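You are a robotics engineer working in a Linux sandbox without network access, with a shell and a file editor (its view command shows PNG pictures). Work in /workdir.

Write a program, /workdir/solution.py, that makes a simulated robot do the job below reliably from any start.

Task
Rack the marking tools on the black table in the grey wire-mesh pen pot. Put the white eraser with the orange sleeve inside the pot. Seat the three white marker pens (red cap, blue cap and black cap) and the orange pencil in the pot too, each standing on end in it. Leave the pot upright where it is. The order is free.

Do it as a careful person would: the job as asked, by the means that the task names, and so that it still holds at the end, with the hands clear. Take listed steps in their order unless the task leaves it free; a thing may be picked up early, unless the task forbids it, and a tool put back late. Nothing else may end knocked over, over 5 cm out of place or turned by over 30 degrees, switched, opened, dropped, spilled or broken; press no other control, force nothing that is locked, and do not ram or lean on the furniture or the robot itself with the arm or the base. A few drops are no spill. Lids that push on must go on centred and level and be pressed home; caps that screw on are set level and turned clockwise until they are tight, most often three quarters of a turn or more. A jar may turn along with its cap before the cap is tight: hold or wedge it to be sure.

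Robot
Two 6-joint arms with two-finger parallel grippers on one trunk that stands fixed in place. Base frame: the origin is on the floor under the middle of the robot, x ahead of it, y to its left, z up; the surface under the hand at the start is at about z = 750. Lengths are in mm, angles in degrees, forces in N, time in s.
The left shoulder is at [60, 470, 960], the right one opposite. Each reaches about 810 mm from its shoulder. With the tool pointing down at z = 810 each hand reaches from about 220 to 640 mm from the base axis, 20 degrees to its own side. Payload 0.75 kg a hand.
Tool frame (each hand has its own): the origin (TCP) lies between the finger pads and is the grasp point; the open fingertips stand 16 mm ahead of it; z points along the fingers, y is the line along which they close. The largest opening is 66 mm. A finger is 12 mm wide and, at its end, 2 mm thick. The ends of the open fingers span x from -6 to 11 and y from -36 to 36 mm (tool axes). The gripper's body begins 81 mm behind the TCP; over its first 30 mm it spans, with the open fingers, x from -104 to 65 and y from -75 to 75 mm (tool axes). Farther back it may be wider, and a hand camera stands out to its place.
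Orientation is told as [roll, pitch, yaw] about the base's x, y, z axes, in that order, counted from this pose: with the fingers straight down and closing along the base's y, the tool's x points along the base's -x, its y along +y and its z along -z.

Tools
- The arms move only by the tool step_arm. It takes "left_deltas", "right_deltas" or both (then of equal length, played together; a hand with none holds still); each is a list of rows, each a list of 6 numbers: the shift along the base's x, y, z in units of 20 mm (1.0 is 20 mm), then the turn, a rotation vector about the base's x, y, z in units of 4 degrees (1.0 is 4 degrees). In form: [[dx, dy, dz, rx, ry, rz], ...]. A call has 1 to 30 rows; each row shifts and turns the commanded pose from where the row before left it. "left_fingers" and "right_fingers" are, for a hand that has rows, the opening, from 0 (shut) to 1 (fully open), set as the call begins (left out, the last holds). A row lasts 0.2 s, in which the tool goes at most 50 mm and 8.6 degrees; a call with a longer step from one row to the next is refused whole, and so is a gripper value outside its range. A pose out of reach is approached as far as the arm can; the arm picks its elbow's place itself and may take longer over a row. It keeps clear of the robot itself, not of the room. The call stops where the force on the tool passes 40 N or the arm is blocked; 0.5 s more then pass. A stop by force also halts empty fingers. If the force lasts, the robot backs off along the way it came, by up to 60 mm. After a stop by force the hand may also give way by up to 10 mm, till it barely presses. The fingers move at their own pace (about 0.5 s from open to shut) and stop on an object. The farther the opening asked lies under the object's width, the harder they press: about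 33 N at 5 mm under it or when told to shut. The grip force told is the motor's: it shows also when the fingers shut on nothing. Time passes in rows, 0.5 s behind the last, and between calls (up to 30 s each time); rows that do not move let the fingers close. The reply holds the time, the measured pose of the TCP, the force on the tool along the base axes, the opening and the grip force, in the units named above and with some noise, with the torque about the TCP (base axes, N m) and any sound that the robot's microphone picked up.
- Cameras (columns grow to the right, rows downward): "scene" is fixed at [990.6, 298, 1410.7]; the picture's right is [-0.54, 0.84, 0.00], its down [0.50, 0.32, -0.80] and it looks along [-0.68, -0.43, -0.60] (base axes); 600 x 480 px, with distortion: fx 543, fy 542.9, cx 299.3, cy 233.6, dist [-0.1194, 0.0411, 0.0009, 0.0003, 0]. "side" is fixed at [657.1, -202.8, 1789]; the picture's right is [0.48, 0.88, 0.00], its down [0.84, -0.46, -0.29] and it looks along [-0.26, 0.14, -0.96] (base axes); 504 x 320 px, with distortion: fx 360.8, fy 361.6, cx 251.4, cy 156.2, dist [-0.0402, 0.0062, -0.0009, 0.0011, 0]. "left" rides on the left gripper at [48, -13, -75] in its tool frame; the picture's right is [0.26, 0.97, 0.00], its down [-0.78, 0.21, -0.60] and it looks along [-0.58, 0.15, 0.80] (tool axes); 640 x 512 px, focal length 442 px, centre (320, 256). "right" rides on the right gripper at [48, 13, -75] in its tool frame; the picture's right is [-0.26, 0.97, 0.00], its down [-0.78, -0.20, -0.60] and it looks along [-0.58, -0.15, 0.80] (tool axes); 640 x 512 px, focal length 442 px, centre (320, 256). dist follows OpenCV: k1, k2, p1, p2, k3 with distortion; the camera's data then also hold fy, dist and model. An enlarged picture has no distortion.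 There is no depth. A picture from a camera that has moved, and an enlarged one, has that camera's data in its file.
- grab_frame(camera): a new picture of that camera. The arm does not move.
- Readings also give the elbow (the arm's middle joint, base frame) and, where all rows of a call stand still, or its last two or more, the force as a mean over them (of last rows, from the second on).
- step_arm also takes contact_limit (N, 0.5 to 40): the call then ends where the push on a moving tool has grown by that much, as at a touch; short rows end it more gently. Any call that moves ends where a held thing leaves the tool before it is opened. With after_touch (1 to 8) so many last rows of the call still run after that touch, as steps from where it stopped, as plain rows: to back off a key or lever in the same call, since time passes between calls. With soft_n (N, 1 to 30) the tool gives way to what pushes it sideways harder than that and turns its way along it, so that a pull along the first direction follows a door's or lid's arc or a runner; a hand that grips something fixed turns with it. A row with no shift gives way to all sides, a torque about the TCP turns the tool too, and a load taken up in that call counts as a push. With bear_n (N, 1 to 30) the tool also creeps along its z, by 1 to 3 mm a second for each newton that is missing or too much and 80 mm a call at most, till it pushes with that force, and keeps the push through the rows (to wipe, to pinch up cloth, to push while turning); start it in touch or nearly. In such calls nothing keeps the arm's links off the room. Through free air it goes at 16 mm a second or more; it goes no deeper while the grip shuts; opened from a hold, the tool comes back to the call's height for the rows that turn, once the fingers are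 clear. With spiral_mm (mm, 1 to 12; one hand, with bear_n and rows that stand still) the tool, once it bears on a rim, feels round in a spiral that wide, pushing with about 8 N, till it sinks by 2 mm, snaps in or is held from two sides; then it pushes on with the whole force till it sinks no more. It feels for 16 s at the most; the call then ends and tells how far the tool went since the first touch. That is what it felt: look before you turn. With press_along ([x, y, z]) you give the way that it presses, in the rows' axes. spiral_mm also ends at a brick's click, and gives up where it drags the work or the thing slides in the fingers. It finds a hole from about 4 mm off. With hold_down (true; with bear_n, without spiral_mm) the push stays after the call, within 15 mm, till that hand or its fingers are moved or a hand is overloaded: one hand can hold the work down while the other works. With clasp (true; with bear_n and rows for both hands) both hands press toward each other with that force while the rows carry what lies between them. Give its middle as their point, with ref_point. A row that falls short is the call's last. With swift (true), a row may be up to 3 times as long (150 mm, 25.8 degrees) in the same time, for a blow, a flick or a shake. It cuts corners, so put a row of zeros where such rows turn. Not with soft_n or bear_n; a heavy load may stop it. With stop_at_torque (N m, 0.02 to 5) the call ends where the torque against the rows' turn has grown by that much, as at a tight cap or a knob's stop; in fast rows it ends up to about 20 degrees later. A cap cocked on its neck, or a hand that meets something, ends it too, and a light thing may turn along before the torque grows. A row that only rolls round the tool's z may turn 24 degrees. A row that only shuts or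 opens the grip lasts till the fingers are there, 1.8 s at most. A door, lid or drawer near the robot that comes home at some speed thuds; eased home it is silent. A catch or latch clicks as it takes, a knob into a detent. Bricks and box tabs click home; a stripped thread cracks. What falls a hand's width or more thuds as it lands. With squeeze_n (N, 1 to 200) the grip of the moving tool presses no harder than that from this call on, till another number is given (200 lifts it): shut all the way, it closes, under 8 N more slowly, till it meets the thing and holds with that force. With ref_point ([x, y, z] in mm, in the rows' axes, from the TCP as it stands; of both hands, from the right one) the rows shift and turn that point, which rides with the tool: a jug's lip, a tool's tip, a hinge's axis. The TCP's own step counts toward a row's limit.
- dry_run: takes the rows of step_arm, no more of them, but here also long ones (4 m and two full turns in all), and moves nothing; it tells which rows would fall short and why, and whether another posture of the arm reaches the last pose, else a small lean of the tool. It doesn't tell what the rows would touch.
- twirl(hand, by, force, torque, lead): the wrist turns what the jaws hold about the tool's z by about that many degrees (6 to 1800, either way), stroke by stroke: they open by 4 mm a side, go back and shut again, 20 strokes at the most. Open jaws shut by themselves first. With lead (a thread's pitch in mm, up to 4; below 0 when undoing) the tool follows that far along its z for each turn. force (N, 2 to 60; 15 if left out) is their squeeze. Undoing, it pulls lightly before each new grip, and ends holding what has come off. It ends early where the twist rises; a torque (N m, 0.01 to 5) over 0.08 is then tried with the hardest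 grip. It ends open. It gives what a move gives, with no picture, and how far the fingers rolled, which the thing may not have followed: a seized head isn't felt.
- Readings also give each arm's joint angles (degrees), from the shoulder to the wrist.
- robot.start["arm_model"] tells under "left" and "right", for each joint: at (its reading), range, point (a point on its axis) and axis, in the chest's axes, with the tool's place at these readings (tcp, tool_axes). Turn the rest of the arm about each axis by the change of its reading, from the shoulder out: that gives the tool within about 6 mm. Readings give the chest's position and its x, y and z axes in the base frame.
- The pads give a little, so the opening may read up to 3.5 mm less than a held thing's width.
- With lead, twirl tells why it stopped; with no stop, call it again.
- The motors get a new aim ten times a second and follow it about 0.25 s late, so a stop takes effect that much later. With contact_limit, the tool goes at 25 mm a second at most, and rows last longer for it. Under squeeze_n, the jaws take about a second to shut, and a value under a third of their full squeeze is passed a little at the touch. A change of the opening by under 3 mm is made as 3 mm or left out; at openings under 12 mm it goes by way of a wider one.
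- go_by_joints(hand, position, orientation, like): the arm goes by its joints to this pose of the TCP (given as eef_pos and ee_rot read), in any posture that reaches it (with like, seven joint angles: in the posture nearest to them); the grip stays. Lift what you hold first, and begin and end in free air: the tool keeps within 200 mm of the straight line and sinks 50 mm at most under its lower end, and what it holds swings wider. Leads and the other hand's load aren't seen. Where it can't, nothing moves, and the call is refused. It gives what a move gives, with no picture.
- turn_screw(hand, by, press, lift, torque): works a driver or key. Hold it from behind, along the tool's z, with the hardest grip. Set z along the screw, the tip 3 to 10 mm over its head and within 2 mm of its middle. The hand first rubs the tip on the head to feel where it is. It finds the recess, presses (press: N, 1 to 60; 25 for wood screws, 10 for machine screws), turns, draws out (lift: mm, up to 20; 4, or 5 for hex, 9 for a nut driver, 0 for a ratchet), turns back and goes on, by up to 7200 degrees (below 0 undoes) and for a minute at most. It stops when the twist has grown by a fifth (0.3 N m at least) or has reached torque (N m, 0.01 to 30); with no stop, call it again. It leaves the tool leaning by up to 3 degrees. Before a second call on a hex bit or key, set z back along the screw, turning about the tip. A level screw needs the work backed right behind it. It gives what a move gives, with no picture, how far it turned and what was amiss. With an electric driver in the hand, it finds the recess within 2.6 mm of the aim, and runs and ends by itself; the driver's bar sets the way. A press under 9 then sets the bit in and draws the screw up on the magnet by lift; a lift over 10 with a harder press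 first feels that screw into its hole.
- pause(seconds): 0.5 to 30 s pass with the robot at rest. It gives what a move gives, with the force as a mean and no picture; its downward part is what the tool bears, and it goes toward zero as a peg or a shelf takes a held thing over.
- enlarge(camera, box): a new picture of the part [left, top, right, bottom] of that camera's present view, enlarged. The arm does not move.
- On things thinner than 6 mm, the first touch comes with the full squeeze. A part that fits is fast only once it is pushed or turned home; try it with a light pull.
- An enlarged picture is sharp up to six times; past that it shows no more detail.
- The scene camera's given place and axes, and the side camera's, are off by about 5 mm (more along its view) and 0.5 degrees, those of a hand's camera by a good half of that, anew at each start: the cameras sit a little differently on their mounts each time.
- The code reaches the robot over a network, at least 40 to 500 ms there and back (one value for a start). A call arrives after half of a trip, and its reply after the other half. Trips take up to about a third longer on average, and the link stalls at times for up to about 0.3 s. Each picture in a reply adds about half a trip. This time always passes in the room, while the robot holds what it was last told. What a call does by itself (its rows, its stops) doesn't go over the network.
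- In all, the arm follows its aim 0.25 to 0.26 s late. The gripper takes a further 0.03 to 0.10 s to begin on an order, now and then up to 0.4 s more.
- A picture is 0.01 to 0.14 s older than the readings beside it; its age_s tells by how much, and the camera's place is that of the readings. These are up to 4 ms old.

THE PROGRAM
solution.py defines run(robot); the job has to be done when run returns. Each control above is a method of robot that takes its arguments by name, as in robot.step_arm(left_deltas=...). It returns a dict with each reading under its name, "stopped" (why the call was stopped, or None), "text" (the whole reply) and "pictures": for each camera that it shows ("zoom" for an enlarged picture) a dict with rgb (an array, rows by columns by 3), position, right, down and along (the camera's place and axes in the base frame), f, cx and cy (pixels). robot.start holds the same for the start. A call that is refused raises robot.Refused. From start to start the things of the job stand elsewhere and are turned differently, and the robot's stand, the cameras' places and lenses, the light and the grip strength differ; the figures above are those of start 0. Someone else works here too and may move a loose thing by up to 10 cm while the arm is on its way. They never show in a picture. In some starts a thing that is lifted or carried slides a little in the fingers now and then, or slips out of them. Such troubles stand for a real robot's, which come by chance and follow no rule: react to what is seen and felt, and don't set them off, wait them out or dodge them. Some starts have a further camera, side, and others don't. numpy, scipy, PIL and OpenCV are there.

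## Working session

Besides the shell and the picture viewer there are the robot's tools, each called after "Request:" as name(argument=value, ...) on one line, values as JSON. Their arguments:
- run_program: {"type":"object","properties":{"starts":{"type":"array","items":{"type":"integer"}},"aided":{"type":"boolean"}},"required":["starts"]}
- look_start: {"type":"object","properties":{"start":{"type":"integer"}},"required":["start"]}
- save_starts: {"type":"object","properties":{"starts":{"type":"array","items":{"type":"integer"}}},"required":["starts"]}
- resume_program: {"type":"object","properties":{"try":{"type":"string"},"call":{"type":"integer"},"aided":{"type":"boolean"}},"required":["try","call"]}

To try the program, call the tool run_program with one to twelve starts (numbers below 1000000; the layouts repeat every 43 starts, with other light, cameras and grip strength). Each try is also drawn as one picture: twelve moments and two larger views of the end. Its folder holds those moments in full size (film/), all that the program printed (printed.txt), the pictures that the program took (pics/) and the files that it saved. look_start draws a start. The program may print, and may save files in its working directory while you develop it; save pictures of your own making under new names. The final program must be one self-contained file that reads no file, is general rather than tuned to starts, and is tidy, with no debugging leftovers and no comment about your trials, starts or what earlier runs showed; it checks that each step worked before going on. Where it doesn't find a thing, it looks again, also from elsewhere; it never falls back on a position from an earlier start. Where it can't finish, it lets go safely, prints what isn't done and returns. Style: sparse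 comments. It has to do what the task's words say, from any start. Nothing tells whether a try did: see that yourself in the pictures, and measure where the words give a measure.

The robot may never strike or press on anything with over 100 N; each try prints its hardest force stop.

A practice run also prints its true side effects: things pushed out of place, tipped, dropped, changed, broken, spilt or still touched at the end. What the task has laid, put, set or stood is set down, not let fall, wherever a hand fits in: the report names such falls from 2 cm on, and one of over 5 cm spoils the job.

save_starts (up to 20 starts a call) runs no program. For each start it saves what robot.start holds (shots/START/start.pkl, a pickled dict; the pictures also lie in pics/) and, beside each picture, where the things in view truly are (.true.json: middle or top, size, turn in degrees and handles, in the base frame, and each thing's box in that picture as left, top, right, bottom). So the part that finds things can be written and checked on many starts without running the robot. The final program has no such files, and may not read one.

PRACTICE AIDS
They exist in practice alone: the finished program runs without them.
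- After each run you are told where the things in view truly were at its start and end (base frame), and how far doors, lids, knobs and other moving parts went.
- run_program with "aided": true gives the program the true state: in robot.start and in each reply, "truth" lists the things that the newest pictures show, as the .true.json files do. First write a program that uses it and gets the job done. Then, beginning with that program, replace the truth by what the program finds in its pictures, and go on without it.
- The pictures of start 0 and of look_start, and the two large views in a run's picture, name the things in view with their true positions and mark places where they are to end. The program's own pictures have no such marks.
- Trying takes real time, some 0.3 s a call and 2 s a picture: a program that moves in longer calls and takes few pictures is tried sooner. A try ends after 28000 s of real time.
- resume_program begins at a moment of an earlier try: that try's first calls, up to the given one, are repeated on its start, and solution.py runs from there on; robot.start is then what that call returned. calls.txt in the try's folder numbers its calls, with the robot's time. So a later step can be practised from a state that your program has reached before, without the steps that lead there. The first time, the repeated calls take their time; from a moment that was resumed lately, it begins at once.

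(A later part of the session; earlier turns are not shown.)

```bash
cd /workdir/dev && head -90 ../runs/018_start50/dbg.txt | cut -c1-200
```

```text
[1] jump left
[2] jump right
lay red marker [427.7 333.4 759. ]
lay blue marker [293.5 329.3 759. ]
lay pencil [386.7 198.3 753.6]
lay pot [544.6 162.5 750. ]
lay eraser [397.5 110.7 756. ]
lay black marker [ 418.7 -123.2  759. ]
[3] discover pot[ 2.3  3.6 -0. ]; era[ 7.2  2.1 -0. ]; pen[4.7 2.8 0.6]; red[5.9 1.9 0. ]; blu[6.7 1.8 0. ]; bla[7.8 5.6 0. ]
[3] t=5 scene: bla[4.7 8.2 0. ] m0.65; blu[4.4 1.9 0. ] m0.93; era[ 4.2  3.5 -0. ] m0.89; pen[1.6 3.5 0.6] m0.90; red[2.7 2.  0. ] m0.97
===== eraser
plan left cost 3.8 lay slant -102 tool [391. 116. 767.] az 19 cpu 22
[4] travel left [-32. -17. 119.  -0.  68.   0.] err 0.2
[5] t=30 left: era[ 3.8 -1.1  0. ] m0.42; pot[ 0.5  0.4 -0. ] m0.56; red[ 3.1 -1.7  0. ] m0.96
[6] travel left [-60.  11. 104.  24.  66. -96.] err 0.3
[7] t=36 left: blu[ 4.8 -2.6 -0. ] m0.72; pen[ 1.7 -2.   0.6] m0.80; red[ 3.8 -3.5  0. ] m0.97
[9] travel left [ -6.  12. 105. -20.  64.  97.] err 0.5
[10] t=46 left: bla[1.5 1.8 0. ] m0.74; era[ 1.5 -1.6  0. ] m0.58; pen[ 1.1 -1.2  0.6] m0.54; pot[-0.6 -1.5 -0.1] m0.41; red[ 3.2 -2.5 -0. ] m0.87
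[12] travel left [ -6.   3. 110. -41.  65. -83.] err 0.3
[13] t=59 left: blu[ 3.8 -0.5  0. ] m0.95; era[ 0.9 -0.3  0. ] m0.56; pen[ 0.7 -0.5  0.6] m0.42; red[ 3.2 -1.4 -0. ] m0.92
[16] travel left [-61.   4. 110.  47.  65.  83.] err 0.4
[17] t=76 left: era[ 0.9 -1.2  0. ] m0.53; pen[ 1.  -0.9  0.6] m0.91; pot[-0.3 -1.4 -0.1] m0.38; red[ 3.3 -1.8 -0. ] m0.86
[19] travel left [-62.  25.  89.  14.  65. -84.] err 0.4
[20] t=88 left: era[ 1.  -1.5 -0. ] m0.80; pen[ 1.1 -1.2  0.6] m0.87; pot[-0.1 -1.6 -0.1] m0.56
[21] travel left [-53.  34.  88.  17.  56. -79.] err 0.2
[22] go [388. 111. 827.] miss 1.0 off [1.  0.2 0.5] w 38.1 F [-8.1, 13.8, 2.4]
[23] t=92 left: era[ 0.8 -1.1  0. ] m0.75; pen[ 1.1 -1.   0.6] m0.95; pot[-0.3 -1.4 -0. ] m0.13
[24] go [388. 111. 785.] miss 1.6 off [ 1.1 -1.2  0.1] w 38.1 F [3.3, -4.5, 5.5]
[25] t=95 left: era[ 0.8 -1.1  0.1] m0.75
[26] go [388. 111. 777.] miss 1.0 off [ 0.1 -0.9  0.6] w 38.1 F [2.0, -4.3, 5.9]
[30] touch 1.5 Fz 9.6
[31] grip 0 -> 21.1 tool [388.7 110.8 768.6] lowest 751.3
[32] go [389. 111. 789.] miss 1.8 off [-0.9  0.2 -2.6] w 20.8 F [-0.8, 2.7, -10.0]
[33] go [388. 111. 827.] miss 1.5 off [-0.6  0.2 -2.2] w 20.8 F [-0.5, 1.2, -9.0]
[34] pursue n=406 score 0.65 era[ 1.1 -0.3 -1.8] moved [-0.2  0.6 -3. ] 2deg le:0.60/0.7 sc:0.73/0.4
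[34] t=108 left: era[ 1.1 -0.3 -1.2] m0.63; pen[ 1.2 -1.2  0.6] m0.96; pot[-0.2 -1.7 -0.1] m-0.13
[35] t=108 scene: bla[1.  1.8 0. ] m0.83; era[ 0.3 -0.2 -1.4] m0.81; pen[ 0.6 -1.1  0.5] m0.72
[37] travel left [-47.  51.  53.  -7.  81. 122.] err 0.6
[38] pursue n=406 score 0.43 era[-0.4 -0.5  0.9] az14 el1 (T yaw16 tilt1 z810) moved [0.9 1.2 1.3] 2deg le:0.29/0.6 sc:0.62/0.5
[38] t=122 left: bla[ 0.9  2.4 -0. ] m0.76; era[-2.6 -2.3  0.2] az-164 el0 (T yaw16 tilt1 z810) m0.52
[39] t=122 scene: bla[ 1.5  2.  -0. ] m0.88; era[-0.7  0.3  1.4] az-165 el0 (T yaw16 tilt1 z810) m0.65; pen[ 1.4 -0.8  0.5] m0.91
lower lay cost 1.2 foot [449.9  68.3 756. ] top [390.1  51.7 756. ] az -163
[40] go [416.  59. 822.] miss 1.6 off [ 1.3  0.6 -0.6] w 20.8 F [5.5, -5.3, 5.4]
[41] go [416.  59. 815.] miss 1.1 off [-0.5 -0.8 -0.1] w 20.8 F [6.1, -5.8, 5.4]
[42] go [416.  59. 782.] miss 1.9 off [-1.5  0.7 -1.1] w 20.8 F [-7.8, 8.9, 4.5]
[43] go [416.  59. 769.] miss 2.3 off [ 0.2 -1.7  2.4] w 20.8 F [4.7, -5.8, 8.2]
[44] grip 27 -> 27.5 tool [416.3  56.8 771.1] lowest 753.7
lay eraser [420.2  58.2 756.9]
[45] go [416.  57. 796.] miss 2.2 off [ 1.5 -0.1 -2.6] w 26.9 F [-1.5, 1.5, -9.3]
[46] go [416.  59. 830.] miss 1.9 off [ 1.4  0.4 -1.9] w 26.9 F [-2.8, 1.3, -8.6]
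===== eraser
plan left cost 1.1 stand slant 48 tool [394.  51. 767.] az 16 cpu 31
[48] travel left [-61.  36.  70.  13.  72. -79.] err 0.2
[49] t=151 left: era[ 1.4 -0.7  0. ] m0.73; pen[ 1.1 -0.9  0.5] m0.84; pot[ 0.1 -1.4 -0. ] m0.57
[50] travel left [ -67.   43.   80.   52.   61. -108.] err 0.4
[51] go [395.  51. 827.] miss 0.7 off [-0.1  0.   1.1] w 37.8 F [-5.0, 14.8, 3.8]
[52] t=156 left: era[ 1.4 -0.7  0.1] m0.83; pot[ 0.  -1.4 -0.1] m0.67
[53] go [395.  51. 785.] miss 0.8 off [-0.4  0.3  1.1] w 37.8 F [-6.7, 12.9, 5.5]
[54] t=159 left: era[ 1.4 -0.7  0.1] m0.81; pot[ 0.1 -1.5 -0.1] m0.42
[55] go [395.  51. 777.] miss 0.9 off [-0.8  0.4 -0.2] w 37.8 F [-7.2, 16.7, 6.7]
[60] touch 1.5 Fz 9.3
[61] grip 0 -> 20.8 tool [395.4  48.3 768.7] lowest 751.5
[62] go [395.  48. 789.] miss 2.3 off [ 0.1 -0.2 -3.8] w 20.8 F [9.0, -17.8, -10.3]
[63] go [395.  51. 827.] miss 1.3 off [ 0.3 -0.2 -2. ] w 20.8 F [7.5, -19.7, -8.7]
[64] pursue n=316 score 0.49 era[ 0.6 -2.   1.1] az-165 el1 (T yaw15 tilt1 z806) moved [-0.7 -0.2 -1.3] 1deg le:0.60/0.5 sc:0.38/0.5
[64] t=174 left: era[ 1.2 -1.7  0.8] az-165 el1 (T yaw15 tilt1 z806) m0.62; pot[ 0.1 -1.4 -0.1] m0.66
[65] t=174 scene: era[ 1.4 -0.7  0.4] az-165 el1 (T yaw15 tilt1 z806) m0.70; pot[ 0.6 -1.4 -0.1] m0.58
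[67] travel left [-62.  28. 102.  73.  35.  78.] err 0.8
[68] pursue n=316 score 0.62 era[ 1.9 -0.7 -2.7] az17 el89 (T yaw-156 tilt90 z810) moved [ 0.6 -0.4 -2.4] 1deg le:0.63/0.6 sc:0.04/0.0
[68] t=191 left: bla[ 2.   1.1 -0. ] m0.91; era[ 1.8  0.6 -1.4] az46 el90 (T yaw-156 tilt90 z810) m0.45
[69] t=191 scene: bla[ 2.1  1.1 -0. ] m0.99; pot[ 0.6 -1.3 -0.1] m0.65
lower stand cost 1.1 foot [420.  60. 750.] top [420.  60. 812.] az -15
[71] go [408.  63. 860.] miss 1.1 off [-0.6  0.5 -0.7] w 20.8 F [1.7, -2.8, 4.5]
[72] go [408.  63. 853.] miss 0.8 off [-0.4  0.6 -0.1] w 20.8 F [1.2, -4.4, 5.3]
[73] go [408.  63. 820.] miss 1.9 off [-1.2  0.4 -1.2] w 20.8 F [-4.9, 8.3, 6.5]
[74] go [408.  63. 807.] miss 1.2 off [-0.6  0.2  1.7] w 20.8 F [-7.0, 9.8, 9.2]
[75] grip 27 -> 26.9 tool [407.5  63.8 805.8] lowest 792.6
lay eraser [419.4  60.2 781.2]
[76] go [408.  64. 831.] miss 2.2 off [ 2.1  0.6 -0.3] w 26.9 F [7.0, -13.3, -10.2]
[77] go [408.  63. 868.] miss 1.5 off [-0.7  0.5 -2. ] w 26.9 F [1.0, 1.4, -9.6]
===== eraser
plan left cost 1.1 pot slant -8 tool [419.  60. 819.] az -105 cpu 36
[78] travel left [-40.  30.  74.  -7.  72.  69.] err 0.4
[79] t=214 left: bla[ 2.6  0.5 -0. ] m0.72; era[ 1.7 -0.7  0. ] az-173 el90 (T yaw75 tilt90 z750) m0.65
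[80] travel left [-47.  40.  65.  -4.  72.  61.] err 0.3
[81] go [419.  61. 879.] miss 0.4 off [-0.3 -0.1  0.1] w 27.8 F [12.3, -11.6, -3.0]
[82] t=218 left: bla[ 2.4  0.4 -0. ] m0.71; era[ 1.8 -0.6  0. ] az-44 el90 (T yaw75 tilt90 z750) m0.60
[83] go [419.  61. 837.] miss 0.9 off [0.2 0.5 1.2] w 27.8 F [4.0, -3.9, 5.7]
[84] t=221 left: bla[2.3 0.4 0. ] m0.72; era[ 1.8 -0.6  0. ] az-14 el90 (T yaw75 tilt90 z750) m0.59
[85] go [419.  61. 829.] miss 1.9 off [-0.5  1.7 -0.6] w 27.8 F [-0.8, -0.1, 5.9]
```

```bash
cd /workdir/dev && awk '/^\[114\]/,/^\[196\]/' ../runs/018_start50/dbg.txt | grep -v "^\[[0-9]*\] go" | cut -c1-190; echo ...; awk '/^\[282\]/,/^\[320\]/' ../runs/018_start50/dbg.txt | grep -v "^\[[0-9]*\] go" | cut -c1-170
```

```text
[115] t=278 left: bla[ 1.8  5.5 -0. ] m0.63; pot[ 0.7 -1.7 -0.3] m0.19; red[ 4.3 -1.9 -0. ] m0.67
[120] touch -3.5 Fz 5.3
[121] grip 0 -> 15.7 tool [419.2 388.3 763.5] lowest 746.1
[124] pursue n=316 score 0.68 red[ 3.6 -2.2 -0.9] az-91 el2 (T yaw-90 tilt1 z812) moved [ 1.8 -1.8  2.7] 2deg le:0.39/0.6 sc:0.97/0.8
[124] t=293 left: red[ 3.1  2.2 -0.1] az-91 el2 (T yaw-90 tilt1 z812) m0.40
[125] t=293 scene: blu[ 4.3 -1.3  0.1] m0.78; pen[ 1.8 -1.5  0.6] m0.92; pot[ 0.6 -1.7 -0.4] m0.41; red[ 3.1 -2.  -0.5] az-91 el2 (T yaw-90 tilt1 z812) m0.97
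[127] travel left [-16.  29.  68. -50.  74. -93.] err 0.2
[128] pursue n=316 score 0.56 red[ 0.  -3.4 -2.4] az57 el89 (T yaw-117 tilt92 z902) moved [-0.2 -0.5 -1.9] 1deg le:0.19/0.6 sc:0.91/0.8
[128] t=306 left: bla[ 1.7  1.2 -0. ] m0.75; pot[ 0.9 -1.6 -0.4] m0.34
[129] t=306 scene: pot[ 0.7 -1.6 -0.4] m0.56; red[ 0.7 -3.7 -3.2] az49 el89 (T yaw-117 tilt92 z902) m0.91
[128] pursue n=1 score 0.62 era[ 0.2 -1.6 -0.6] az-27 el88 (T yaw-64 tilt90 z754) moved [-0.1  0.2  0.1] 0deg le:0.00/0.0 sc:0.62/1.0
lower pot cost 0.0 foot [20.  10.   0.4] top [ 20.   10.  135.4] az -89
[133] t=312 left: bla[ 1.6  1.7 -0. ] m0.91; pot[ 0.8 -1.7 -0.4] m0.31
[134] pursue n=316 score 0.59 red[ 0.8 -2.9 -1. ] az101 el90 (T yaw-98 tilt91 z866) moved [-0.8  0.7  1.3] 0deg le:0.25/0.5 sc:0.91/0.8
[134] t=312 left: bla[ 1.6  1.9 -0. ] m0.90; pot[ 1.1 -1.7 -0.5] m0.44
[135] t=312 scene: pot[ 0.9 -1.7 -0.5] m0.54; red[ 1.5 -3.1 -1.6] az159 el90 (T yaw-98 tilt91 z866) m0.90
[134] pursue n=1 score 0.62 era[ 0.2 -1.5 -0.4] az-27 el88 (T yaw-64 tilt90 z754) moved [0.  0.1 0.1] 0deg le:0.00/0.0 sc:0.62/1.0
[138] t=319 left: 
[139] pursue n=316 score 0.58 red[-0.1 -2.1 -0.1] az65 el89 (T yaw-125 tilt91 z799) moved [-1.2  0.5  2. ] 0deg le:0.25/0.5 sc:0.87/0.8
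[139] t=319 left: 
[140] t=319 scene: pot[ 0.9 -1.7 -0.5] m0.54; red[ 1.  -2.5 -1.3] az62 el90 (T yaw-125 tilt91 z799) m0.87
[139] pursue n=1 score 0.47 era[ 1.5 -2.1 -0.9] az170 el90 (T yaw-64 tilt90 z754) moved [ 1.3 -0.6 -0.4] 2deg le:0.19/0.3 sc:0.61/1.0
[143] grip 26 -> 26.6 tool [547.3 173.8 878.4] lowest 865.8
[147] travel left [-35.  13.  93.   3.  59.  -0.] err 0.1
[148] t=344 left: pot[ 1.4 -1.8 -0.5] m0.60
[149] t=344 scene: pot[ 1.  -1.6 -0.6] m0.31
[148] pursue n=1 score 0.56 era[-0.7 -1.4  0.3] az-43 el88 (T yaw-111 tilt90 z754) moved [-2.2  0.7  1.2] 2deg le:0.59/1.0 sc:0.52/0.8
[148] pursue n=1 score 0.50 red[-0.9 -1.9  1.2] az-151 el90 (T yaw-94 tilt90 z754) moved [-2.6  2.   0.8] 0deg le:0.59/1.0 sc:0.42/0.6
[148] pursue n=1202 score 0.50 red[-0.9 -1.9  1.2] az-151 el90 (T yaw-94 tilt90 z754) moved [-2.6  2.   0.8] 0deg le:0.59/1.0 sc:0.42/0.6
   TRUE eraser [  6.  -5. -14.] yaw -111.0 tilt 90 [754.0, 816.0]
   TRUE pen pot [528.0, 160.0, 799.0] yaw 106.0 tilt 0 [750.0, 848.0]
   TRUE marker pen [19. 12. 22.] yaw -94.0 tilt 90 [754.0, 889.0]
===== blue marker
plan left cost 0.7 pot slant 58 tool [291. 270. 768.] az 96 cpu 48
[151] travel left [ -48.    6.  116.   10.   66. -146.] err 0.3
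[152] t=356 left: blu[ 4.2 -1.2  0.1] m0.86
[153] travel left [ -53.   24.  111.   20.   74. -157.] err 0.1
[155] t=360 left: blu[ 4.2 -1.2  0.1] m0.87
[157] t=363 left: blu[ 4.2 -1.2  0.1] m0.82
[162] touch 1.3 Fz 7.2
[163] grip 0 -> 19.2 tool [290.8 269.6 769.1] lowest 751.3
[166] pursue n=361 score 0.59 blu[ 4.  -1.5 -1. ] az96 el0 (T yaw-83 tilt1 z807) moved [-0.3 -1.4 -2.5] 1deg le:0.45/0.9 sc:0.74/0.9
[166] t=377 left: blu[ 4.5 -0.2 -0.1] az97 el0 (T yaw-83 tilt1 z807) m0.78
[167] t=377 scene: blu[ 3.6 -1.6 -0.6] az-83 el0 (T yaw-83 tilt1 z807) m0.75
[170] travel left [-51.  18.  90.  66.  48.  95.] err 0.2
[171] pursue n=361 score 0.63 blu[44.6 -3.4  5.5] az178 el53 (T yaw-163 tilt91 z905) moved [43.  -3.7  6.3] 37deg le:0.68/1.0 sc:0.16/0.1
[171] t=395 left: blu[42.3 -3.3  7.9] az177 el53 (T yaw-163 tilt91 z905) m0.68; pot[ 1.1 -1.4 -0.6] m0.32
[172] t=395 scene: 
[171] pursue n=1 score 0.53 era[-1.1 -1.2  0.2] az44 el89 (T yaw-111 tilt90 z754) moved [-0.4  0.2 -0. ] 2deg le:0.53/0.5 sc:0.00/0.0
[171] pursue n=1 score 0.00 red[-0.9 -1.9  1.2] az-151 el90 (T yaw-94 tilt90 z754) moved [0. 0. 0.] 0deg le:0.00/0.0 sc:0.00/0.0
[171] pursue n=1197 score 0.17 red[-31.  -24.7  -4. ] az-97 el65 (T yaw-94 tilt90 z754) moved [-30.1 -22.7  -5.2] 24deg le:0.17/0.5 sc:0.00/0.0
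[173] travel left [-43.  31.  52.  19.  83. 138.] err 0.4
[174] pursue n=271 score 0.59 blu[ 1.3  0.  -3. ] az-0 el54 (T yaw-1 tilt54 z929) moved [-38.4   1.6  15. ] 37deg le:0.37/0.9 sc:0.88/0.4
[174] t=402 left: blu[ 1.3  0.4 -1.8] az-1 el54 (T yaw-1 tilt54 z929) m0.58; pot[ 1.2 -1.1 -0.7] m0.32
[175] t=402 scene: blu[ 0.8 -0.3 -2.3] az-1 el54 (T yaw-1 tilt54 z929) m0.89; pot[ 0.9 -1.3 -0.7] m0.26
[174] pursue n=1 score 0.43 era[ 0.  -1.6  0.1] az-101 el89 (T yaw-111 tilt90 z754) moved [ 1.2 -0.4 -0.1] 2deg le:0.45/1.0 sc:0.41/1.0
[174] pursue n=1 score 0.39 red[-0.9 -2.4  1.4] az40 el89 (T yaw-94 tilt90 z754) moved [-0.  -0.5  0.2] 1deg le:0.53/1.0 sc:0.01/0.2
[174] pursue n=1216 score 0.39 red[-0.9 -2.4  1.4] az40 el89 (T yaw-94 tilt90 z754) moved [-0.  -0.5  0.2] 1deg le:0.53/1.0 sc:0.01/0.2
[176] travel left [-51.  18.  90.  66.  48.  95.] err 0.3
[177] pursue n=316 score 0.64 blu[43.2 -3.5  9.1] az177 el53 (T yaw180 tilt91 z906) moved [40.1 -3.2 10.9] 37deg le:0.69/1.0 sc:0.19/0.1
[177] t=410 left: blu[40.9 -3.2 11.3] az177 el53 (T yaw180 tilt91 z906) m0.69; pot[ 1.1 -1.2 -0.8] m0.31
[178] t=410 scene: 
[177] pursue n=1 score 0.51 era[-0.4 -1.3  0.1] az43 el89 (T yaw-111 tilt90 z754) moved [-0.4  0.2 -0. ] 2deg le:0.51/0.4 sc:0.00/0.0
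[177] pursue n=1 score 0.00 red[-0.9 -1.9  1.2] az-151 el90 (T yaw-94 tilt90 z754) moved [0. 0. 0.] 0deg le:0.00/0.0 sc:0.00/0.0
[177] pursue n=1196 score 0.13 red[-32.6 -25.3  -1.9] az-105 el72 (T yaw-94 tilt90 z754) moved [-31.7 -23.3  -3.1] 18deg le:0.13/0.5 sc:0.00/0.0
[179] travel left [-43.  31.  52.  19.  82. 138.] err 0.3
[180] pursue n=316 score 0.55 blu[ 1.6  0.1 -2.6] az-1 el53 (T yaw-2 tilt54 z925) moved [-38.1   1.8  11.3] 37deg le:0.29/0.9 sc:0.89/0.4
[180] t=418 left: blu[ 1.3  0.6 -1.3] az-2 el54 (T yaw-2 tilt54 z925) m0.60; pot[ 1.2 -0.9 -0.8] m0.34
[181] t=418 scene: blu[ 0.9  0.1 -1.6] az-2 el53 (T yaw-2 tilt54 z925) m0.90; pot[ 1.1 -1.  -0.8] m0.33
[180] pursue n=1 score 0.41 era[ 0.1 -1.6 -0.2] az-103 el89 (T yaw-111 tilt90 z754) moved [ 0.5 -0.2 -0.2] 2deg le:0.41/1.0 sc:0.41/0.9
[180] pursue n=1 score 0.39 red[-0.9 -2.5  1.3] az50 el89 (T yaw-94 tilt90 z754) moved [ 0.  -0.6  0.1] 1deg le:0.55/1.0 sc:-0.03/0.2
[180] pursue n=1198 score 0.39 red[-0.9 -2.5  1.3] az50 el89 (T yaw-94 tilt90 z754) moved [ 0.  -0.6  0.1] 1deg le:0.55/1.0 sc:-0.03/0.2
the blue marker or the pot doesn't keep still
!!!!! RECOVER 181
===== blue marker
[184] pursue n=316 score 0.72 blu[ 1.2  0.1 -1.9] az-2 el53 (T yaw-2 tilt54 z925) moved [-0.1  0.1 -0.1] 0deg le:0.59/0.8 sc:0.90/0.4
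[184] t=425 left: blu[ 1.4  0.1 -1.2] az-2 el54 (T yaw-2 tilt54 z925) m0.60; pot[ 1.1 -0.9 -0.9] m0.32
[185] t=425 scene: blu[ 1.1 -0.1 -1.8] az-2 el53 (T yaw-2 tilt54 z925) m0.90; pot[ 1.1 -0.8 -0.9] m0.38
[184] pursue n=1 score 0.42 era[ 0.2 -1.6 -0.4] az-117 el89 (T yaw-111 tilt90 z754) moved [ 0.6 -0.2 -0.5] 2deg le:0.44/1.0 sc:0.41/0.9
[184] pursue n=1 score 0.41 red[-0.9 -2.3  1.5] az49 el90 (T yaw-94 tilt90 z754) moved [-0.1 -0.3  0.3] 1deg le:0.52/1.0 sc:0.04/0.2
[186] travel left [-51.  18.  90.  66.  48.  95.] err 0.2
[187] pursue n=316 score 0.55 blu[ 2.6  0.9 -0.3] az161 el89 (T yaw-174 tilt90 z905) moved [-0.6  0.4  1.8] 0deg le:0.60/0.8 sc:0.17/0.1
[187] t=430 left: blu[ 2.6  0.7 -0.2] az163 el89 (T yaw-174 tilt90 z905) m0.60
[188] t=430 scene: 
[187] pursue n=1 score 0.30 era[ 2.4 -3.  -0.2] az138 el88 (T yaw-111 tilt90 z754) moved [ 2.2 -1.5  0.2] 2deg le:0.38/0.2 sc:0.00/0.0
[187] pursue n=1329 score 0.58 era[7.7 1.6 0.1] az-46 el89 (T yaw-111 tilt90 z754) moved [7.6 3.2 0.5] 179deg le:0.58/0.3 sc:0.00/0.0
[187] pursue n=1 score 0.00 red[-0.9 -1.9  1.2] az-151 el90 (T yaw-94 tilt90 z754) moved [0. 0. 0.] 0deg le:0.00/0.0 sc:0.00/0.0
[187] pursue n=1177 score 0.09 red[-30.3 -29.3  -0.7] az-106 el74 (T yaw-94 tilt90 z754) moved [-29.4 -27.4  -1.9] 16deg le:0.09/0.5 sc:0.00/0.0
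[189] t=430 scene: 
[191] travel left [  8. -25. 128.   0.  77.   0.] err 0.4
[192] t=448 scene: pot[ 1.4 -0.8 -0.9] m0.49
the pot wasn't to be seen under the hand
!!!!! RECOVER 192
===== blue marker
[195] pursue n=361 score 0.71 blu[ 2.9 -3.8 -0.5] az-171 el32 (T yaw-171 tilt32 z905) moved [ 0.6 -0.2 -0.3] 0deg le:0.74/0.7 sc:0.02/0.0
[195] t=452 left: blu[ 3.4 -3.5 -1.3] az-171 el32 (T yaw-171 tilt32 z905) m0.71
[196] t=452 scene: 
...
[282] grip 27 -> 26.9 tool [513.8 135.2 870.9] lowest 848.8
[286] travel left [-35.  13.  93.   3.  59.  -0.] err 0.3
[287] t=739 left: 
[288] t=739 scene: 
[287] pursue n=1 score 0.03 era[-14.8 -10.4   1.8] az-114 el86 (T yaw60 tilt128 z754) moved [ 0.3 -0.8  0.6] 3deg le:0.06/1.0 sc:-0.01/0.8
[287] pursue n=1088 score 0.17 era[-19.7   8.    4.4] az-78 el75 (T yaw60 tilt128 z754) moved [-4.6 17.6  3.1] 15deg le:0.15/1.0 sc:0.20/0.9
[287] pursue n=1 score 0.05 red[-10.5   7.4   6.1] az138 el86 (T yaw54 tilt69 z751) moved [ 2.  -0.4 -0. ] 4deg le:0.05/1.0 sc:0.05/0.6
[287] pursue n=1014 score 0.20 red[-4.2  7.8  4.9] az107 el80 (T yaw54 tilt69 z751) moved [ 8.3  0.1 -1.2] 10deg le:0.21/1.0 sc:0.19/0.5
[287] pursue n=1 score 0.40 blu[-1.4  1.1  9.9] az-35 el88 (T yaw1 tilt90 z750) moved [-4.5  2.8 -1.5] 2deg le:0.49/1.0 sc:0.30/0.5
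[287] pursue n=886 score 0.71 blu[-2.3  1.8  4.7] az133 el89 (T yaw1 tilt90 z750) moved [-5.3  3.5 -6.8] 0deg le:0.76/1.0 sc:0.66/0.5
   TRUE eraser [ -6.  -9. -17.] yaw 60.0 tilt 128 [754.0, 810.0]
   TRUE pen pot [556.0, 172.0, 799.0] yaw 109.0 tilt 0 [750.0, 848.0]
   TRUE marker pen [  3. -10.  18.] yaw 54.0 tilt 69 [751.0, 882.0]
   TRUE marker pen [-35. -36.  18.] yaw 1.0 tilt 90 [750.0, 885.0]
===== black marker
plan right cost 2.5 lay slant -102 tool [ 408. -119.  767.] az 67 cpu 144
[289] travel left [  8. -25. 128.   0.  77.   0.] err 0.5
[290] travel right [51. 30. 58. -0. 82. -0.] err 0.2
[291] t=756 right: pen[ 2.5 -0.6  0.6] m0.17; pot[-23.9 -10.7  -1.1] m0.51
[292] travel right [ 37.  47.  47.  17.  75. -53.] err 0.9
[293] t=760 right: pot[-23.7 -10.6  -1. ] m0.29
[294] travel right [ 71.  39.  73. -37.  55.  83.] err 0.3
lay black marker [ 399.  -138.4  759. ]
[295] t=766 right: bla[ -8.9 -14.7   0. ] m0.76; pot[-23.4 -10.5  -1.1] m0.45
[297] travel right [  62.   38.   56.  -30.   57. -125.] err 0.3
lay pencil [360.6 181.7 753.5]
[298] t=778 right: pen[-18.8 -14.8   0.6] m0.75; pot[-23.1 -10.3  -1.2] m0.27
[301] travel right [ 39.  39.  54.  31.  59. 132.] err 0.8
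[302] t=798 right: bla[-12.9 -14.3   0. ] m0.93; pen[-20.8 -15.2   0.6] m0.84
[304] travel right [ 39.  14. 104.   6.  53. -28.] err 0.5
[305] t=808 right: bla[-15.1 -14.2  -0. ] m0.77; pen[-22.1 -14.6   0.6] m0.86; pot[-23.  -10.8  -1.2] m0.40
plan left cost 1.5 pot slant 43 tool [410. -82. 767.] az -111 cpu 145
[306] travel right [ -8. -25. 128.   0.  77.  -0.] err 0.3
[308] travel left [-53.  43.  64. -16.  55.  48.] err 0.3
lay black marker [ 405.1 -123.7  760.3]
[309] t=822 left: bla[2.3 0.2 0. ] m0.69
plan right cost 2.5 lay slant -102 tool [ 407. -120.  767.] az 68 cpu 147
[311] travel left [  8. -25. 128.   0.  77.   0.] err 0.4
[312] travel right [ 39.  18.  99.   6.  55. -29.] err 0.3
lay black marker [ 386.9 -139.2  761. ]
[313] t=838 right: bla[-15.6 -14.6   0. ] m0.79; pot[-23.  -10.8  -1.2] m0.47
plan left cost 1.4 pot slant 43 tool [409. -82. 767.] az -111 cpu 147
[314] travel right [ -8. -25. 128.   0.  77.  -0.] err 0.3
[316] travel left [-53.  43.  64. -16.  55.  48.] err 0.3
lay black marker [ 405.  -123.7  760.1]
[317] t=852 left: bla[2.2 0.3 0. ] m0.68
the black marker keeps moving
!!!!! RECOVER 317
===== black marker
plan right cost 2.5 lay slant -102 tool [ 407. -120.  767.] az 68 cpu 149
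[321] travel left [  8. -25. 128.   0.  77.   0.] err 0.6
[322] travel right [ 39.  18.  99.   6.  55. -29.] err 0.4
lay black marker [ 386.5 -139.3  760.7]
[323] t=871 right: bla[-16.  -14.5   0. ] m0.78; pot[-23.3 -10.1  -1.2] m0.46
plan left cost 1.4 pot slant 43 tool [409. -82. 767.] az -111 cpu 150
[324] travel right [ -8. -25. 128.   0.  77.  -0.] err 0.3
[326] travel left [-53.  43.  64. -16.  54.  48.] err 0.5
lay black marker [ 405.2 -123.4  760.4]
[327] t=886 left: bla[2.4 0.4 0. ] m0.69
plan right cost 2.5 lay slant -102 tool [ 407. -119.  767.] az 68 cpu 152
[329] travel left [  8. -25. 128.   0.  77.   0.] err 0.8
[330] travel right [ 39.  18.  99.   6.  55. -29.] err 0.1
lay black marker [ 386.7 -139.   760.2]
[331] t=901 right: bla[-15.9 -14.4   0. ] m0.78; pot[-23.3  -9.9  -1.2] m0.47
plan left cost 1.4 pot slant 43 tool [409. -82. 767.] az -111 cpu 153
[332] travel right [ -8. -25. 128.   0.  77.  -0.] err 0.5
[334] travel left [-53.  43.  65. -16.  54.  48.] err 0.7
lay black marker [ 405.2 -123.5  760.2]
[335] t=916 left: bla[2.4 0.4 0. ] m0.68
the black marker keeps moving
!!!!! RECOVER 335
===== black marker
plan right cost 2.5 lay slant -102 tool [ 407. -119.  767.] az 68 cpu 155
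[339] travel left [  8. -25. 128.   0.  77.   0.] err 0.5
[340] travel right [ 39.  18.  99.   6.  55. -28.] err 0.3
lay black marker [ 386.8 -139.2  760.4]
[341] t=934 right: bla[-15.9 -14.5   0. ] m0.78; pot[-23.2  -9.8  -1.2] m0.46
plan left cost 1.4 pot slant 43 tool [409. -82. 767.] az -111 cpu 156
[342] travel right [ -8. -25. 128.   0.  77.  -0.] err 0.4
[344] travel left [-53.  43.  64. -16.  54.  48.] err 0.5
lay black marker [ 404.9 -123.4  760.2]
[345] t=949 left: bla[2.1 0.5 0. ] m0.69
plan right cost 2.5 lay slant -102 tool [ 407. -119.  767.] az 68 cpu 157
[347] travel left [  8. -25. 128.   0.  77.   0.] err 0.6
[348] travel right [ 39.  18.  99.   6.  55. -29.] err 0.2
lay black marker [ 386.8 -139.4  760.2]
[349] t=964 right: bla[-15.9 -14.7   0. ] m0.78; pot[-23.3  -9.8  -1.2] m0.48
plan left cost 1.4 pot slant 43 tool [409. -82. 767.] az -111 cpu 159
[350] travel right [ -8. -25. 128.   0.  77.  -0.] err 0.1
[352] travel left [-53.  43.  64. -16.  54.  48.] err 0.9
lay black marker [ 405.1 -123.2  760.3]
[353] t=979 left: bla[2.3 0.5 0. ] m0.68
the black marker keeps moving
!!!!! RECOVER 353
===== black marker
plan right cost 2.6 lay slant -102 tool [ 407. -119.  767.] az 68 cpu 160
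[357] travel left [  8. -25. 128.   0.  77.   0.] err 0.6
[358] travel right [ 39.  18.  99.   6.  55. -28.] err 0.3
lay black marker [ 386.8 -139.2  760.1]
[359] t=998 right: bla[-15.9 -14.6   0. ] m0.77; pot[-23.3  -9.8  -1.2] m0.47
plan left cost 1.3 pot slant 43 tool [409. -82. 767.] az -111 cpu 161
[360] travel right [ -8. -25. 128.   0.  77.  -0.] err 0.4
[362] travel left [-53.  43.  65. -16.  54.  48.] err 0.8
lay black marker [ 405.1 -123.6  759.7]
[363] t=1012 left: bla[2.2 0.5 0. ] m0.68
plan right cost 2.5 lay slant -102 tool [ 407. -119.  767.] az 68 cpu 163
[365] travel left [  8. -25. 128.   0.  77.   0.] err 0.5
[366] travel right [ 39.  18.  99.   6.  55. -28.] err 0.5
< truncated lines 207-537 >
...3/0.9
[637] pursue n=1703 score 0.11 blu[ -8.  -16.3   4.5] az5 el85 (T yaw53 tilt69 z751) moved [26.9 12.5 -6.9] 6deg le:0.11/1.0 sc:0.10/0.5
[639] travel left [-46.  29.  68.  17.  77. -66.] err 0.4
[640] t=1891 left: pot[ 2.7  0.7 -0.5] m0.43
[641] t=1891 scene: 
[640] pursue n=1 score 0.08 red[10.6 17.4  5.5] az-46 el87 (T yaw53 tilt69 z751) moved [-1.8 -0.7 -0.6] 3deg le:0.08/0.8 sc:0.00/0.0
[640] pursue n=1085 score 0.22 red[-13.1  -5.3   2.5] az-132 el71 (T yaw53 tilt69 z751) moved [-25.5 -23.4  -3.7] 20deg le:0.22/0.8 sc:0.00/0.0
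[640] pursue n=1 score -1.00 blu[ 4.1 -1.7 10.5] az168 el89 (T yaw-72 tilt90 z750) moved [0. 0. 0.] 0deg le:-0.06/0.9 sc:-0.05/0.3
[640] pursue n=1709 score 0.13 blu[-19.7  24.2   4. ] az-140 el76 (T yaw53 tilt69 z751) moved [15.2 53.  -7.5] 13deg le:0.13/0.9 sc:0.00/0.0
[642] travel left [-19.  29.  69. -11.  76.  66.] err 0.5
[643] t=1903 left: pot[ 2.7  0.6 -0.5] m0.60
[644] t=1903 scene: pot[ 2.7  0.8 -0.5] m0.58
[643] pursue n=1 score 0.07 red[13.7 18.   7.4] az27 el89 (T yaw53 tilt69 z751) moved [ 1.3 -0.1  1.3] 0deg le:0.09/0.8 sc:0.05/0.9
[643] pursue n=1077 score 0.32 red[ 0.9 -8.1 -2.2] az-140 el67 (T yaw53 tilt69 z751) moved [-11.5 -26.2  -8.3] 23deg le:0.48/0.8 sc:0.17/0.8
[643] pursue n=1 score -1.00 blu[ 4.1 -1.7 10.5] az168 el89 (T yaw-72 tilt90 z750) moved [0. 0. 0.] 0deg le:0.14/0.9 sc:0.04/1.0
[643] pursue n=1047 score 0.09 blu[-4.3 29.9  3.1] az100 el73 (T yaw53 tilt69 z751) moved [30.6 58.7 -8.3] 163deg le:0.12/1.0 sc:0.06/1.0
   TRUE eraser [ -6.  -9. -17.] yaw 60.0 tilt 128 [754.0, 810.0]
   TRUE pen pot [556.0, 172.0, 799.0] yaw 109.0 tilt 0 [750.0, 848.0]
   TRUE marker pen [ 3. -9. 18.] yaw 53.0 tilt 69 [751.0, 882.0]
   TRUE marker pen [-36. -36.  19.] yaw -72.0 tilt 90 [750.0, 885.0]
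   TRUE orange pencil [-6.  3.  7.] yaw 49.0 tilt 55 [752.0, 861.0]
[645] discover blue marker NOT FOUND
[646] discover blue marker NOT FOUND
[647] discover blue marker NOT FOUND
[648] discover blue marker NOT FOUND
[649] discover blue marker NOT FOUND
[650] discover blue marker NOT FOUND
[651] discover blue marker NOT FOUND
[652] discover blue marker NOT FOUND
[653] discover blue marker NOT FOUND
[654] discover blue marker NOT FOUND
[655] discover blue marker NOT FOUND
[656] discover blue marker NOT FOUND
[657] discover blue marker NOT FOUND
[658] discover blue marker NOT FOUND
[659] discover blue marker NOT FOUND
[660] travel left [-62.   1. 101.   3.  68.  -1.] err 0.9
[661] discover blue marker NOT FOUND
[662] travel left [-47.  23.  70.   3.  77.  -0.] err 0.3
[663] discover blue marker NOT FOUND
[664] travel left [-38.  30.  70.   3.  55.  -0.] err 0.3
[665] discover blue marker NOT FOUND
[666] travel left [-45. -35. 133.   3.  72.  -2.] err 0.5
[667] discover blue marker NOT FOUND
[668] travel left [-29.  -4. 106.   3.  68.  -1.] err 0.4
lay blue marker [565.8  96.2 758.8]
[669] discover blu[ 45.7 -39.7 -59. ] az135 el0 (T yaw-72 tilt90 z750)
plan none
[670] travel left [-38.  29.  73.   3.  68.  -0.] err 0.2
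[671] t=1956 left: pot[ 2.7  0.7 -0.6] m0.39
[672] travel left [-49.  35.  58.  11.  81. -52.] err 0.6
[673] t=1960 left: pot[ 2.8  0.7 -0.6] m0.38
the blue marker isn't where it was
!!!!! RECOVER 673
===== blue marker
[676] travel left [  8. -25. 128.   0.  77.   0.] err 0.5
[677] t=1971 scene: bla[4.6 0.7 0.1] m0.63; pot[ 3.1  0.6 -0.6] m0.47
[677] discover blue marker NOT FOUND
[678] travel left [-32.  16.  89.   3.  60.  -0.] err 0.2
[679] t=1980 left: pot[ 3.1  0.4 -0.7] m0.55
[680] t=1980 scene: pot[ 2.9  0.7 -0.7] m0.41
[679] pursue n=1 score 0.18 era[32.6 22.6  3.9] az140 el87 (T yaw60 tilt128 z754) moved [ 1.  -0.8  0.4] 1deg le:0.18/1.0 sc:0.19/0.9
[679] pursue n=793 score 0.18 era[32.6 22.6  3.9] az140 el87 (T yaw60 tilt128 z754) moved [ 1.  -0.8  0.4] 1deg le:0.18/1.0 sc:0.19/0.9
[679] pursue n=1 score 0.13 red[ 1.2 -8.7 -2.7] az-141 el67 (T yaw53 tilt69 z751) moved [ 0.3 -0.7 -0.5] 1deg le:0.17/0.8 sc:0.08/0.5
[679] pursue n=1012 score 0.13 red[ 1.2 -8.7 -2.7] az-141 el67 (T yaw53 tilt69 z751) moved [ 0.3 -0.7 -0.5] 1deg le:0.17/0.8 sc:0.08/0.5
[679] pursue n=1 score -1.00 pen[ 4.2 -3.   1.1] az-173 el60 (T yaw49 tilt55 z752) moved [0. 0. 0.] 0deg le:0.57/1.0 sc:0.30/0.8
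[679] pursue n=1941 score 0.50 pen[ 3.4 -7.7  4.3] az-160 el60 (T yaw49 tilt55 z752) moved [-0.8 -4.7  3.2] 6deg le:0.68/1.0 sc:0.32/0.9
[679] pursue n=1 score -1.00 blu[ 4.1 -1.7 10.5] az168 el89 (T yaw-72 tilt90 z750) moved [0. 0. 0.] 0deg le:0.02/0.8 sc:0.03/0.9
[679] pursue n=1183 score 0.12 blu[-21.4  -9.7   5.4] az115 el87 (T yaw53 tilt69 z751) moved [13.6 19.  -6.1] 178deg le:0.05/0.9 sc:0.18/0.6
[681] travel left [-46.  29.  68.  17.  77. -66.] err 0.3
[682] t=1993 left: pot[ 2.9  0.6 -0.7] m0.50
[683] t=1993 scene: 
[682] pursue n=1 score 0.14 era[32.7 24.2  4.1] az114 el87 (T yaw60 tilt128 z754) moved [1.1 0.9 0.5] 0deg le:0.14/0.8 sc:0.00/0.0
[682] pursue n=837 score 0.24 era[ 6.8  5.6 -3.1] az102 el30 (T yaw60 tilt128 z754) moved [-24.8 -17.8  -6.7] 58deg le:0.24/0.6 sc:0.00/0.0
[682] pursue n=1 score -1.00 red[ 0.9 -8.1 -2.2] az-140 el67 (T yaw53 tilt69 z751) moved [0. 0. 0.] 0deg le:0.01/0.4 sc:0.00/0.0
[682] pursue n=1020 score 0.20 red[-12.7  -4.8   2.7] az-133 el72 (T yaw53 tilt69 z751) moved [-13.6   3.3   4.9] 5deg le:0.20/0.7 sc:0.00/0.0
[682] pursue n=1 score -1.00 blu[ 4.1 -1.7 10.5] az168 el89 (T yaw-72 tilt90 z750) moved [0. 0. 0.] 0deg le:-0.04/0.9 sc:-0.05/0.3
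[682] pursue n=1175 score 0.13 blu[-20.   24.1   3.9] az-140 el77 (T yaw53 tilt69 z751) moved [15.  52.9 -7.6] 13deg le:0.13/1.0 sc:0.00/0.0
[684] travel left [-19.  29.  69. -11.  76.  66.] err 0.3
[685] t=2006 left: pot[ 2.9  0.6 -0.8] m0.64
[686] t=2006 scene: pot[ 2.9  0.7 -0.8] m0.61
[685] pursue n=1 score 0.11 era[31.9 22.5  4.7] az127 el87 (T yaw60 tilt128 z754) moved [ 0.2 -0.9  1.2] 0deg le:0.02/1.0 sc:0.20/0.9
[685] pursue n=837 score 0.20 era[19.9 22.1  4.4] az166 el85 (T yaw60 tilt128 z754) moved [-11.7  -1.3   0.9] 3deg le:0.25/1.0 sc:0.15/0.9
[685] pursue n=1 score 0.35 red[ 1.4 -8.5 -3.3] az-139 el67 (T yaw53 tilt69 z751) moved [ 0.5 -0.5 -1.1] 1deg le:0.51/0.8 sc:0.18/0.8
[685] pursue n=1021 score 0.35 red[ 1.4 -8.5 -3.3] az-139 el67 (T yaw53 tilt69 z751) moved [ 0.5 -0.5 -1.1] 1deg le:0.51/0.8 sc:0.18/0.8
[685] pursue n=1 score -1.00 blu[ 4.1 -1.7 10.5] az168 el89 (T yaw-72 tilt90 z750) moved [0. 0. 0.] 0deg le:0.28/0.9 sc:0.04/1.0
[685] pursue n=1185 score 0.12 blu[-3.3 26.6  1.1] az101 el68 (T yaw53 tilt69 z751) moved [ 31.6  55.3 -10.4] 158deg le:0.11/1.0 sc:0.12/1.0
   TRUE eraser [ -6.  -9. -17.] yaw 60.0 tilt 128 [754.0, 810.0]
   TRUE pen pot [556.0, 172.0, 799.0] yaw 109.0 tilt 0 [750.0, 848.0]
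   TRUE marker pen [ 3. -9. 18.] yaw 53.0 tilt 69 [751.0, 882.0]
   TRUE marker pen [-36. -36.  19.] yaw -72.0 tilt 90 [750.0, 885.0]
   TRUE orange pencil [-6.  3.  7.] yaw 49.0 tilt 55 [752.0, 861.0]
[687] discover blue marker NOT FOUND
[688] discover blue marker NOT FOUND
[689] discover blue marker NOT FOUND
[690] discover blue marker NOT FOUND
[691] discover blue marker NOT FOUND
[692] discover blue marker NOT FOUND
[693] discover blue marker NOT FOUND
[694] discover blue marker NOT FOUND
[695] discover blue marker NOT FOUND
[696] discover blue marker NOT FOUND
[697] discover blue marker NOT FOUND
[698] discover blue marker NOT FOUND
[699] discover blue marker NOT FOUND
[700] discover blue marker NOT FOUND
[701] discover blue marker NOT FOUND
[702] travel left [-62.   1. 101.   3.  68.  -1.] err 0.8
[703] discover blue marker NOT FOUND
[704] travel left [-47.  23.  70.   3.  77.  -0.] err 0.7
[705] discover blue marker NOT FOUND
[706] travel left [-38.  30.  70.   3.  55.  -0.] err 0.2
[707] discover blue marker NOT FOUND
[708] travel left [-45. -35. 133.   3.  72.  -2.] err 0.5
[709] discover blue marker NOT FOUND
[710] travel left [-29.  -4. 106.   3.  68.  -1.] err 0.3
[711] discover blue marker NOT FOUND
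[712] travel left [-22.  28.  61.   3.  80.  -0.] err 0.3
[713] discover blue marker NOT FOUND
[714] travel left [ -8. -21. 116.   3.  95.  -0.] err 0.5
[715] discover blue marker NOT FOUND
[716] travel left [ -5. -15. 118.   3.  67.  -0.] err 0.4
[717] discover blue marker NOT FOUND
[718] travel left [-4. 19. 77.  3. 75.  0.] err 0.3
[719] discover blue marker NOT FOUND
[720] travel left [  8. -25. 128.   0.  77.   0.] err 0.2
[721] travel right [ 42. -29. 128.   0.  72.   4.] err 0.3
[722] discover blue marker NOT FOUND
[723] travel right [ 28.   1. 100.   0.  70.   4.] err 0.2
[724] discover blue marker NOT FOUND
[725] travel right [21. 36. 48.  0. 87.  4.] err 0.7
[726] discover blue marker NOT FOUND
[727] travel right [  9. -16. 111.   1.  96.   6.] err 0.5
[728] discover blue marker NOT FOUND
[729] travel right [  6. -11. 113.  -0.  69.   6.] err 0.7
[730] discover blue marker NOT FOUND
[731] travel right [ 4. 24. 68.  0. 79.  5.] err 0.6
[732] discover blue marker NOT FOUND
the blue marker can't be found
!!!!! RECOVER 732
===== blue marker
[735] travel right [ -8. -25. 128.   0.  77.  -0.] err 0.4
[736] t=2114 scene: bla[4.8 0.7 0.1] m0.63; pot[ 3.2  0.6 -0.8] m0.47
lay blue marker [565.6 122.4 759. ]
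[736] discover blu[  7.  -41.3 -58. ] az-19 el0 (T yaw53 tilt69 z751)
plan none
[737] travel left [-41.  28.  74.   8.  69. -27.] err 0.2
[738] t=2127 left: pot[ 3.2  0.3 -0.8] m0.37
[739] travel left [-47.  31.  64.  11.  79. -53.] err 0.6
[740] t=2130 left: pot[ 3.2  0.3 -0.8] m0.47
the blue marker isn't where it was
!!!!! RECOVER 740
===== blue marker
[743] travel left [  8. -25. 128.   0.  77.   0.] err 0.3
[744] t=2141 scene: bla[4.9 0.7 0.1] m0.63; pot[ 3.3  0.5 -0.8] m0.47
[744] discover blue marker NOT FOUND
[745] travel left [-32.  16.  89.   3.  60.  -0.] err 0.4
[746] t=2150 left: pot[ 3.2  0.2 -0.8] m0.56
[747] t=2150 scene: pot[ 3.   0.6 -0.9] m0.41
[746] pursue n=1 score 0.22 era[32.3 22.7  4. ] az120 el87 (T yaw60 tilt128 z754) moved [ 0.7 -0.7  0.4] 0deg le:0.23/1.0 sc:0.20/0.9
[746] pursue n=831 score 0.22 era[32.3 22.7  4. ] az120 el87 (T yaw60 tilt128 z754) moved [ 0.7 -0.7  0.4] 0deg le:0.23/1.0 sc:0.20/0.9
[746] pursue n=1 score 0.13 red[ 2.  -9.4 -3.7] az-141 el67 (T yaw53 tilt69 z751) moved [ 0.6 -0.8 -0.3] 1deg le:0.22/0.8 sc:-0.00/0.4
[746] pursue n=1005 score 0.13 red[ 2.  -9.4 -3.7] az-141 el67 (T yaw53 tilt69 z751) moved [ 0.6 -0.8 -0.3] 1deg le:0.22/0.8 sc:-0.00/0.4
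[746] pursue n=1 score -1.00 pen[ 3.4 -7.7  4.3] az-160 el60 (T yaw49 tilt55 z752) moved [0. 0. 0.] 0deg le:0.68/1.0 sc:0.30/0.8
[746] pursue n=1929 score 0.47 pen[ 2.5 -3.8  4.3] az-171 el60 (T yaw49 tilt55 z752) moved [-0.9  3.9 -0.1] 5deg le:0.62/1.0 sc:0.32/0.8
[746] pursue n=1 score -1.00 blu[ 4.1 -1.7 10.5] az168 el89 (T yaw-72 tilt90 z750) moved [0. 0. 0.] 0deg le:0.04/0.9 sc:0.04/0.9
[746] pursue n=1029 score 0.12 blu[-18.7 -11.2   6.3] az127 el87 (T yaw53 tilt69 z751) moved [16.3 17.6 -5.2] 178deg le:0.14/1.0 sc:0.10/0.6
[748] travel left [-46.  29.  67.  17.  77. -66.] err 0.3
[749] t=2162 left: pot[ 3.   0.6 -0.8] m0.51
[750] t=2162 scene: 
[749] pursue n=1 score 0.11 era[32.2 24.2  4. ] az107 el87 (T yaw60 tilt128 z754) moved [0.6 0.8 0.5] 1deg le:0.11/0.7 sc:0.00/0.0
[749] pursue n=788 score 0.23 era[ 6.7  5.4 -3.2] az103 el30 (T yaw60 tilt128 z754) moved [-25.  -18.   -6.8] 57deg le:0.23/0.6 sc:0.00/0.0
[749] pursue n=1 score -1.00 red[ 1.4 -8.5 -3.3] az-139 el67 (T yaw53 tilt69 z751) moved [0. 0. 0.] 0deg le:0.02/0.5 sc:0.00/0.0
[749] pursue n=1005 score 0.22 red[-12.8  -5.6   2.4] az-132 el71 (T yaw53 tilt69 z751) moved [-14.2   2.9   5.7] 5deg le:0.22/0.7 sc:0.00/0.0
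[749] pursue n=1 score -1.00 blu[ 4.1 -1.7 10.5] az168 el89 (T yaw-72 tilt90 z750) moved [0. 0. 0.] 0deg le:-0.04/0.9 sc:-0.05/0.3
[749] pursue n=1027 score 0.14 blu[-19.9  24.    3.8] az-141 el77 (T yaw53 tilt69 z751) moved [15.1 52.7 -7.6] 13deg le:0.14/0.9 sc:0.00/0.0
[751] travel left [-19.  29.  69. -11.  76.  66.] err 0.8
[752] t=2174 left: pot[ 3.   0.5 -0.9] m0.64
[753] t=2174 scene: pot[ 3.   0.7 -0.9] m0.61
[752] pursue n=1 score 0.11 era[32.3 22.5  4.4] az128 el87 (T yaw60 tilt128 z754) moved [ 0.6 -0.9  0.8] 0deg le:0.02/1.0 sc:0.20/1.0
[752] pursue n=788 score 0.18 era[19.5 21.6  4.3] az154 el86 (T yaw60 tilt128 z754) moved [-12.1  -1.7   0.7] 2deg le:0.25/1.0 sc:0.12/0.9
[752] pursue n=1 score -1.00 red[ 1.4 -8.5 -3.3] az-139 el67 (T yaw53 tilt69 z751) moved [0. 0. 0.] 0deg le:0.52/0.8 sc:0.18/0.8
[752] pursue n=1004 score 0.28 red[ 0.9 -8.7 -1.5] az-144 el68 (T yaw53 tilt69 z751) moved [-0.4 -0.2  1.9] 3deg le:0.43/0.8 sc:0.13/0.8
[752] pursue n=1 score -1.00 blu[ 4.1 -1.7 10.5] az168 el89 (T yaw-72 tilt90 z750) moved [0. 0. 0.] 0deg le:0.25/0.9 sc:0.04/1.0
[752] pursue n=1005 score 0.08 blu[-5.2 36.5  4.9] az73 el87 (T yaw53 tilt69 z751) moved [29.7 65.3 -6.6] 177deg le:0.10/1.0 sc:0.06/1.0
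   TRUE eraser [ -6.  -9. -17.] yaw 60.0 tilt 128 [754.0, 810.0]
   TRUE pen pot [556.0, 172.0, 799.0] yaw 109.0 tilt 0 [750.0, 848.0]
   TRUE marker pen [ 3. -9. 18.] yaw 53.0 tilt 69 [751.0, 882.0]
   TRUE marker pen [-36. -36.  19.] yaw -72.0 tilt 90 [750.0, 885.0]
   TRUE orange pencil [-6.  3.  7.] yaw 49.0 tilt 55 [752.0, 861.0]
[754] discover blue marker NOT FOUND
[755] discover blue marker NOT FOUND
[756] discover blue marker NOT FOUND
[757] discover blue marker NOT FOUND
[758] discover blue marker NOT FOUND
[759] discover blue marker NOT FOUND
[760] discover blue marker NOT FOUND
[761] discover blue marker NOT FOUND
[762] discover blue marker NOT FOUND
[763] discover blue marker NOT FOUND
[764] discover blue marker NOT FOUND
[765] discover blue marker NOT FOUND
[766] discover blue marker NOT FOUND
[767] discover blue marker NOT FOUND
[768] discover blue marker NOT FOUND
[769] travel left [-62.   1. 101.   3.  68.  -1.] err 0.7
[770] discover blue marker NOT FOUND
[771] travel left [-47.  23.  70.   3.  77.  -0.] err 0.6
[772] discover blue marker NOT FOUND
[773] travel left [-38.  30.  70.   3.  55.  -0.] err 0.3
[774] discover blue marker NOT FOUND
[775] travel left [-45. -35. 133.   3.  72.  -2.] err 0.6
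[776] discover blue marker NOT FOUND
[777] travel left [-29.  -4. 106.   3.  68.  -1.] err 0.4
lay blue marker [566.7  95.4 757.8]
[778] discover blu[ 45.8 -39.7 -59. ] az-45 el0 (T yaw-72 tilt90 z750)
plan none
[779] travel left [-38.  29.  73.   3.  68.  -0.] err 0.3
[780] t=2229 left: pot[ 3.   0.6 -0.9] m0.36
[781] travel left [-49.  35.  58.  11.  81. -52.] err 0.6
[782] t=2234 left: pot[ 3.1  0.6 -0.9] m0.36
the blue marker isn't where it was
!!!!! RECOVER 782
[785] travel left [  8. -25. 128.   0.  77.   0.] err 0.5
strays []
Not done: the blue marker isn't in the pot.
Not done: the black marker isn't in the pot.
cpu 398 calls 786 pictures 292 attempts {'eraser': 3, 'pencil': 2, 'red marker': 1, 'blue marker': 14, 'black marker': 14}
left [ 0.8 -0.5  0.5 -2.9 -0.3 -0.4] [6.6 2.8 1.3] [-0.3 -1.   5.9] sd [0.2 0.3 0.3]
right [ 0.8 -0.1  0.  -0.5 -0.9 -2.7] [-16.2 -19.2  -4. ] [0.4 0.2 4.3] sd [0.9 1.  1.7]
scene [ 0.7 -0.9 -4.1] [ 0.1  0.3 -0.2]
```

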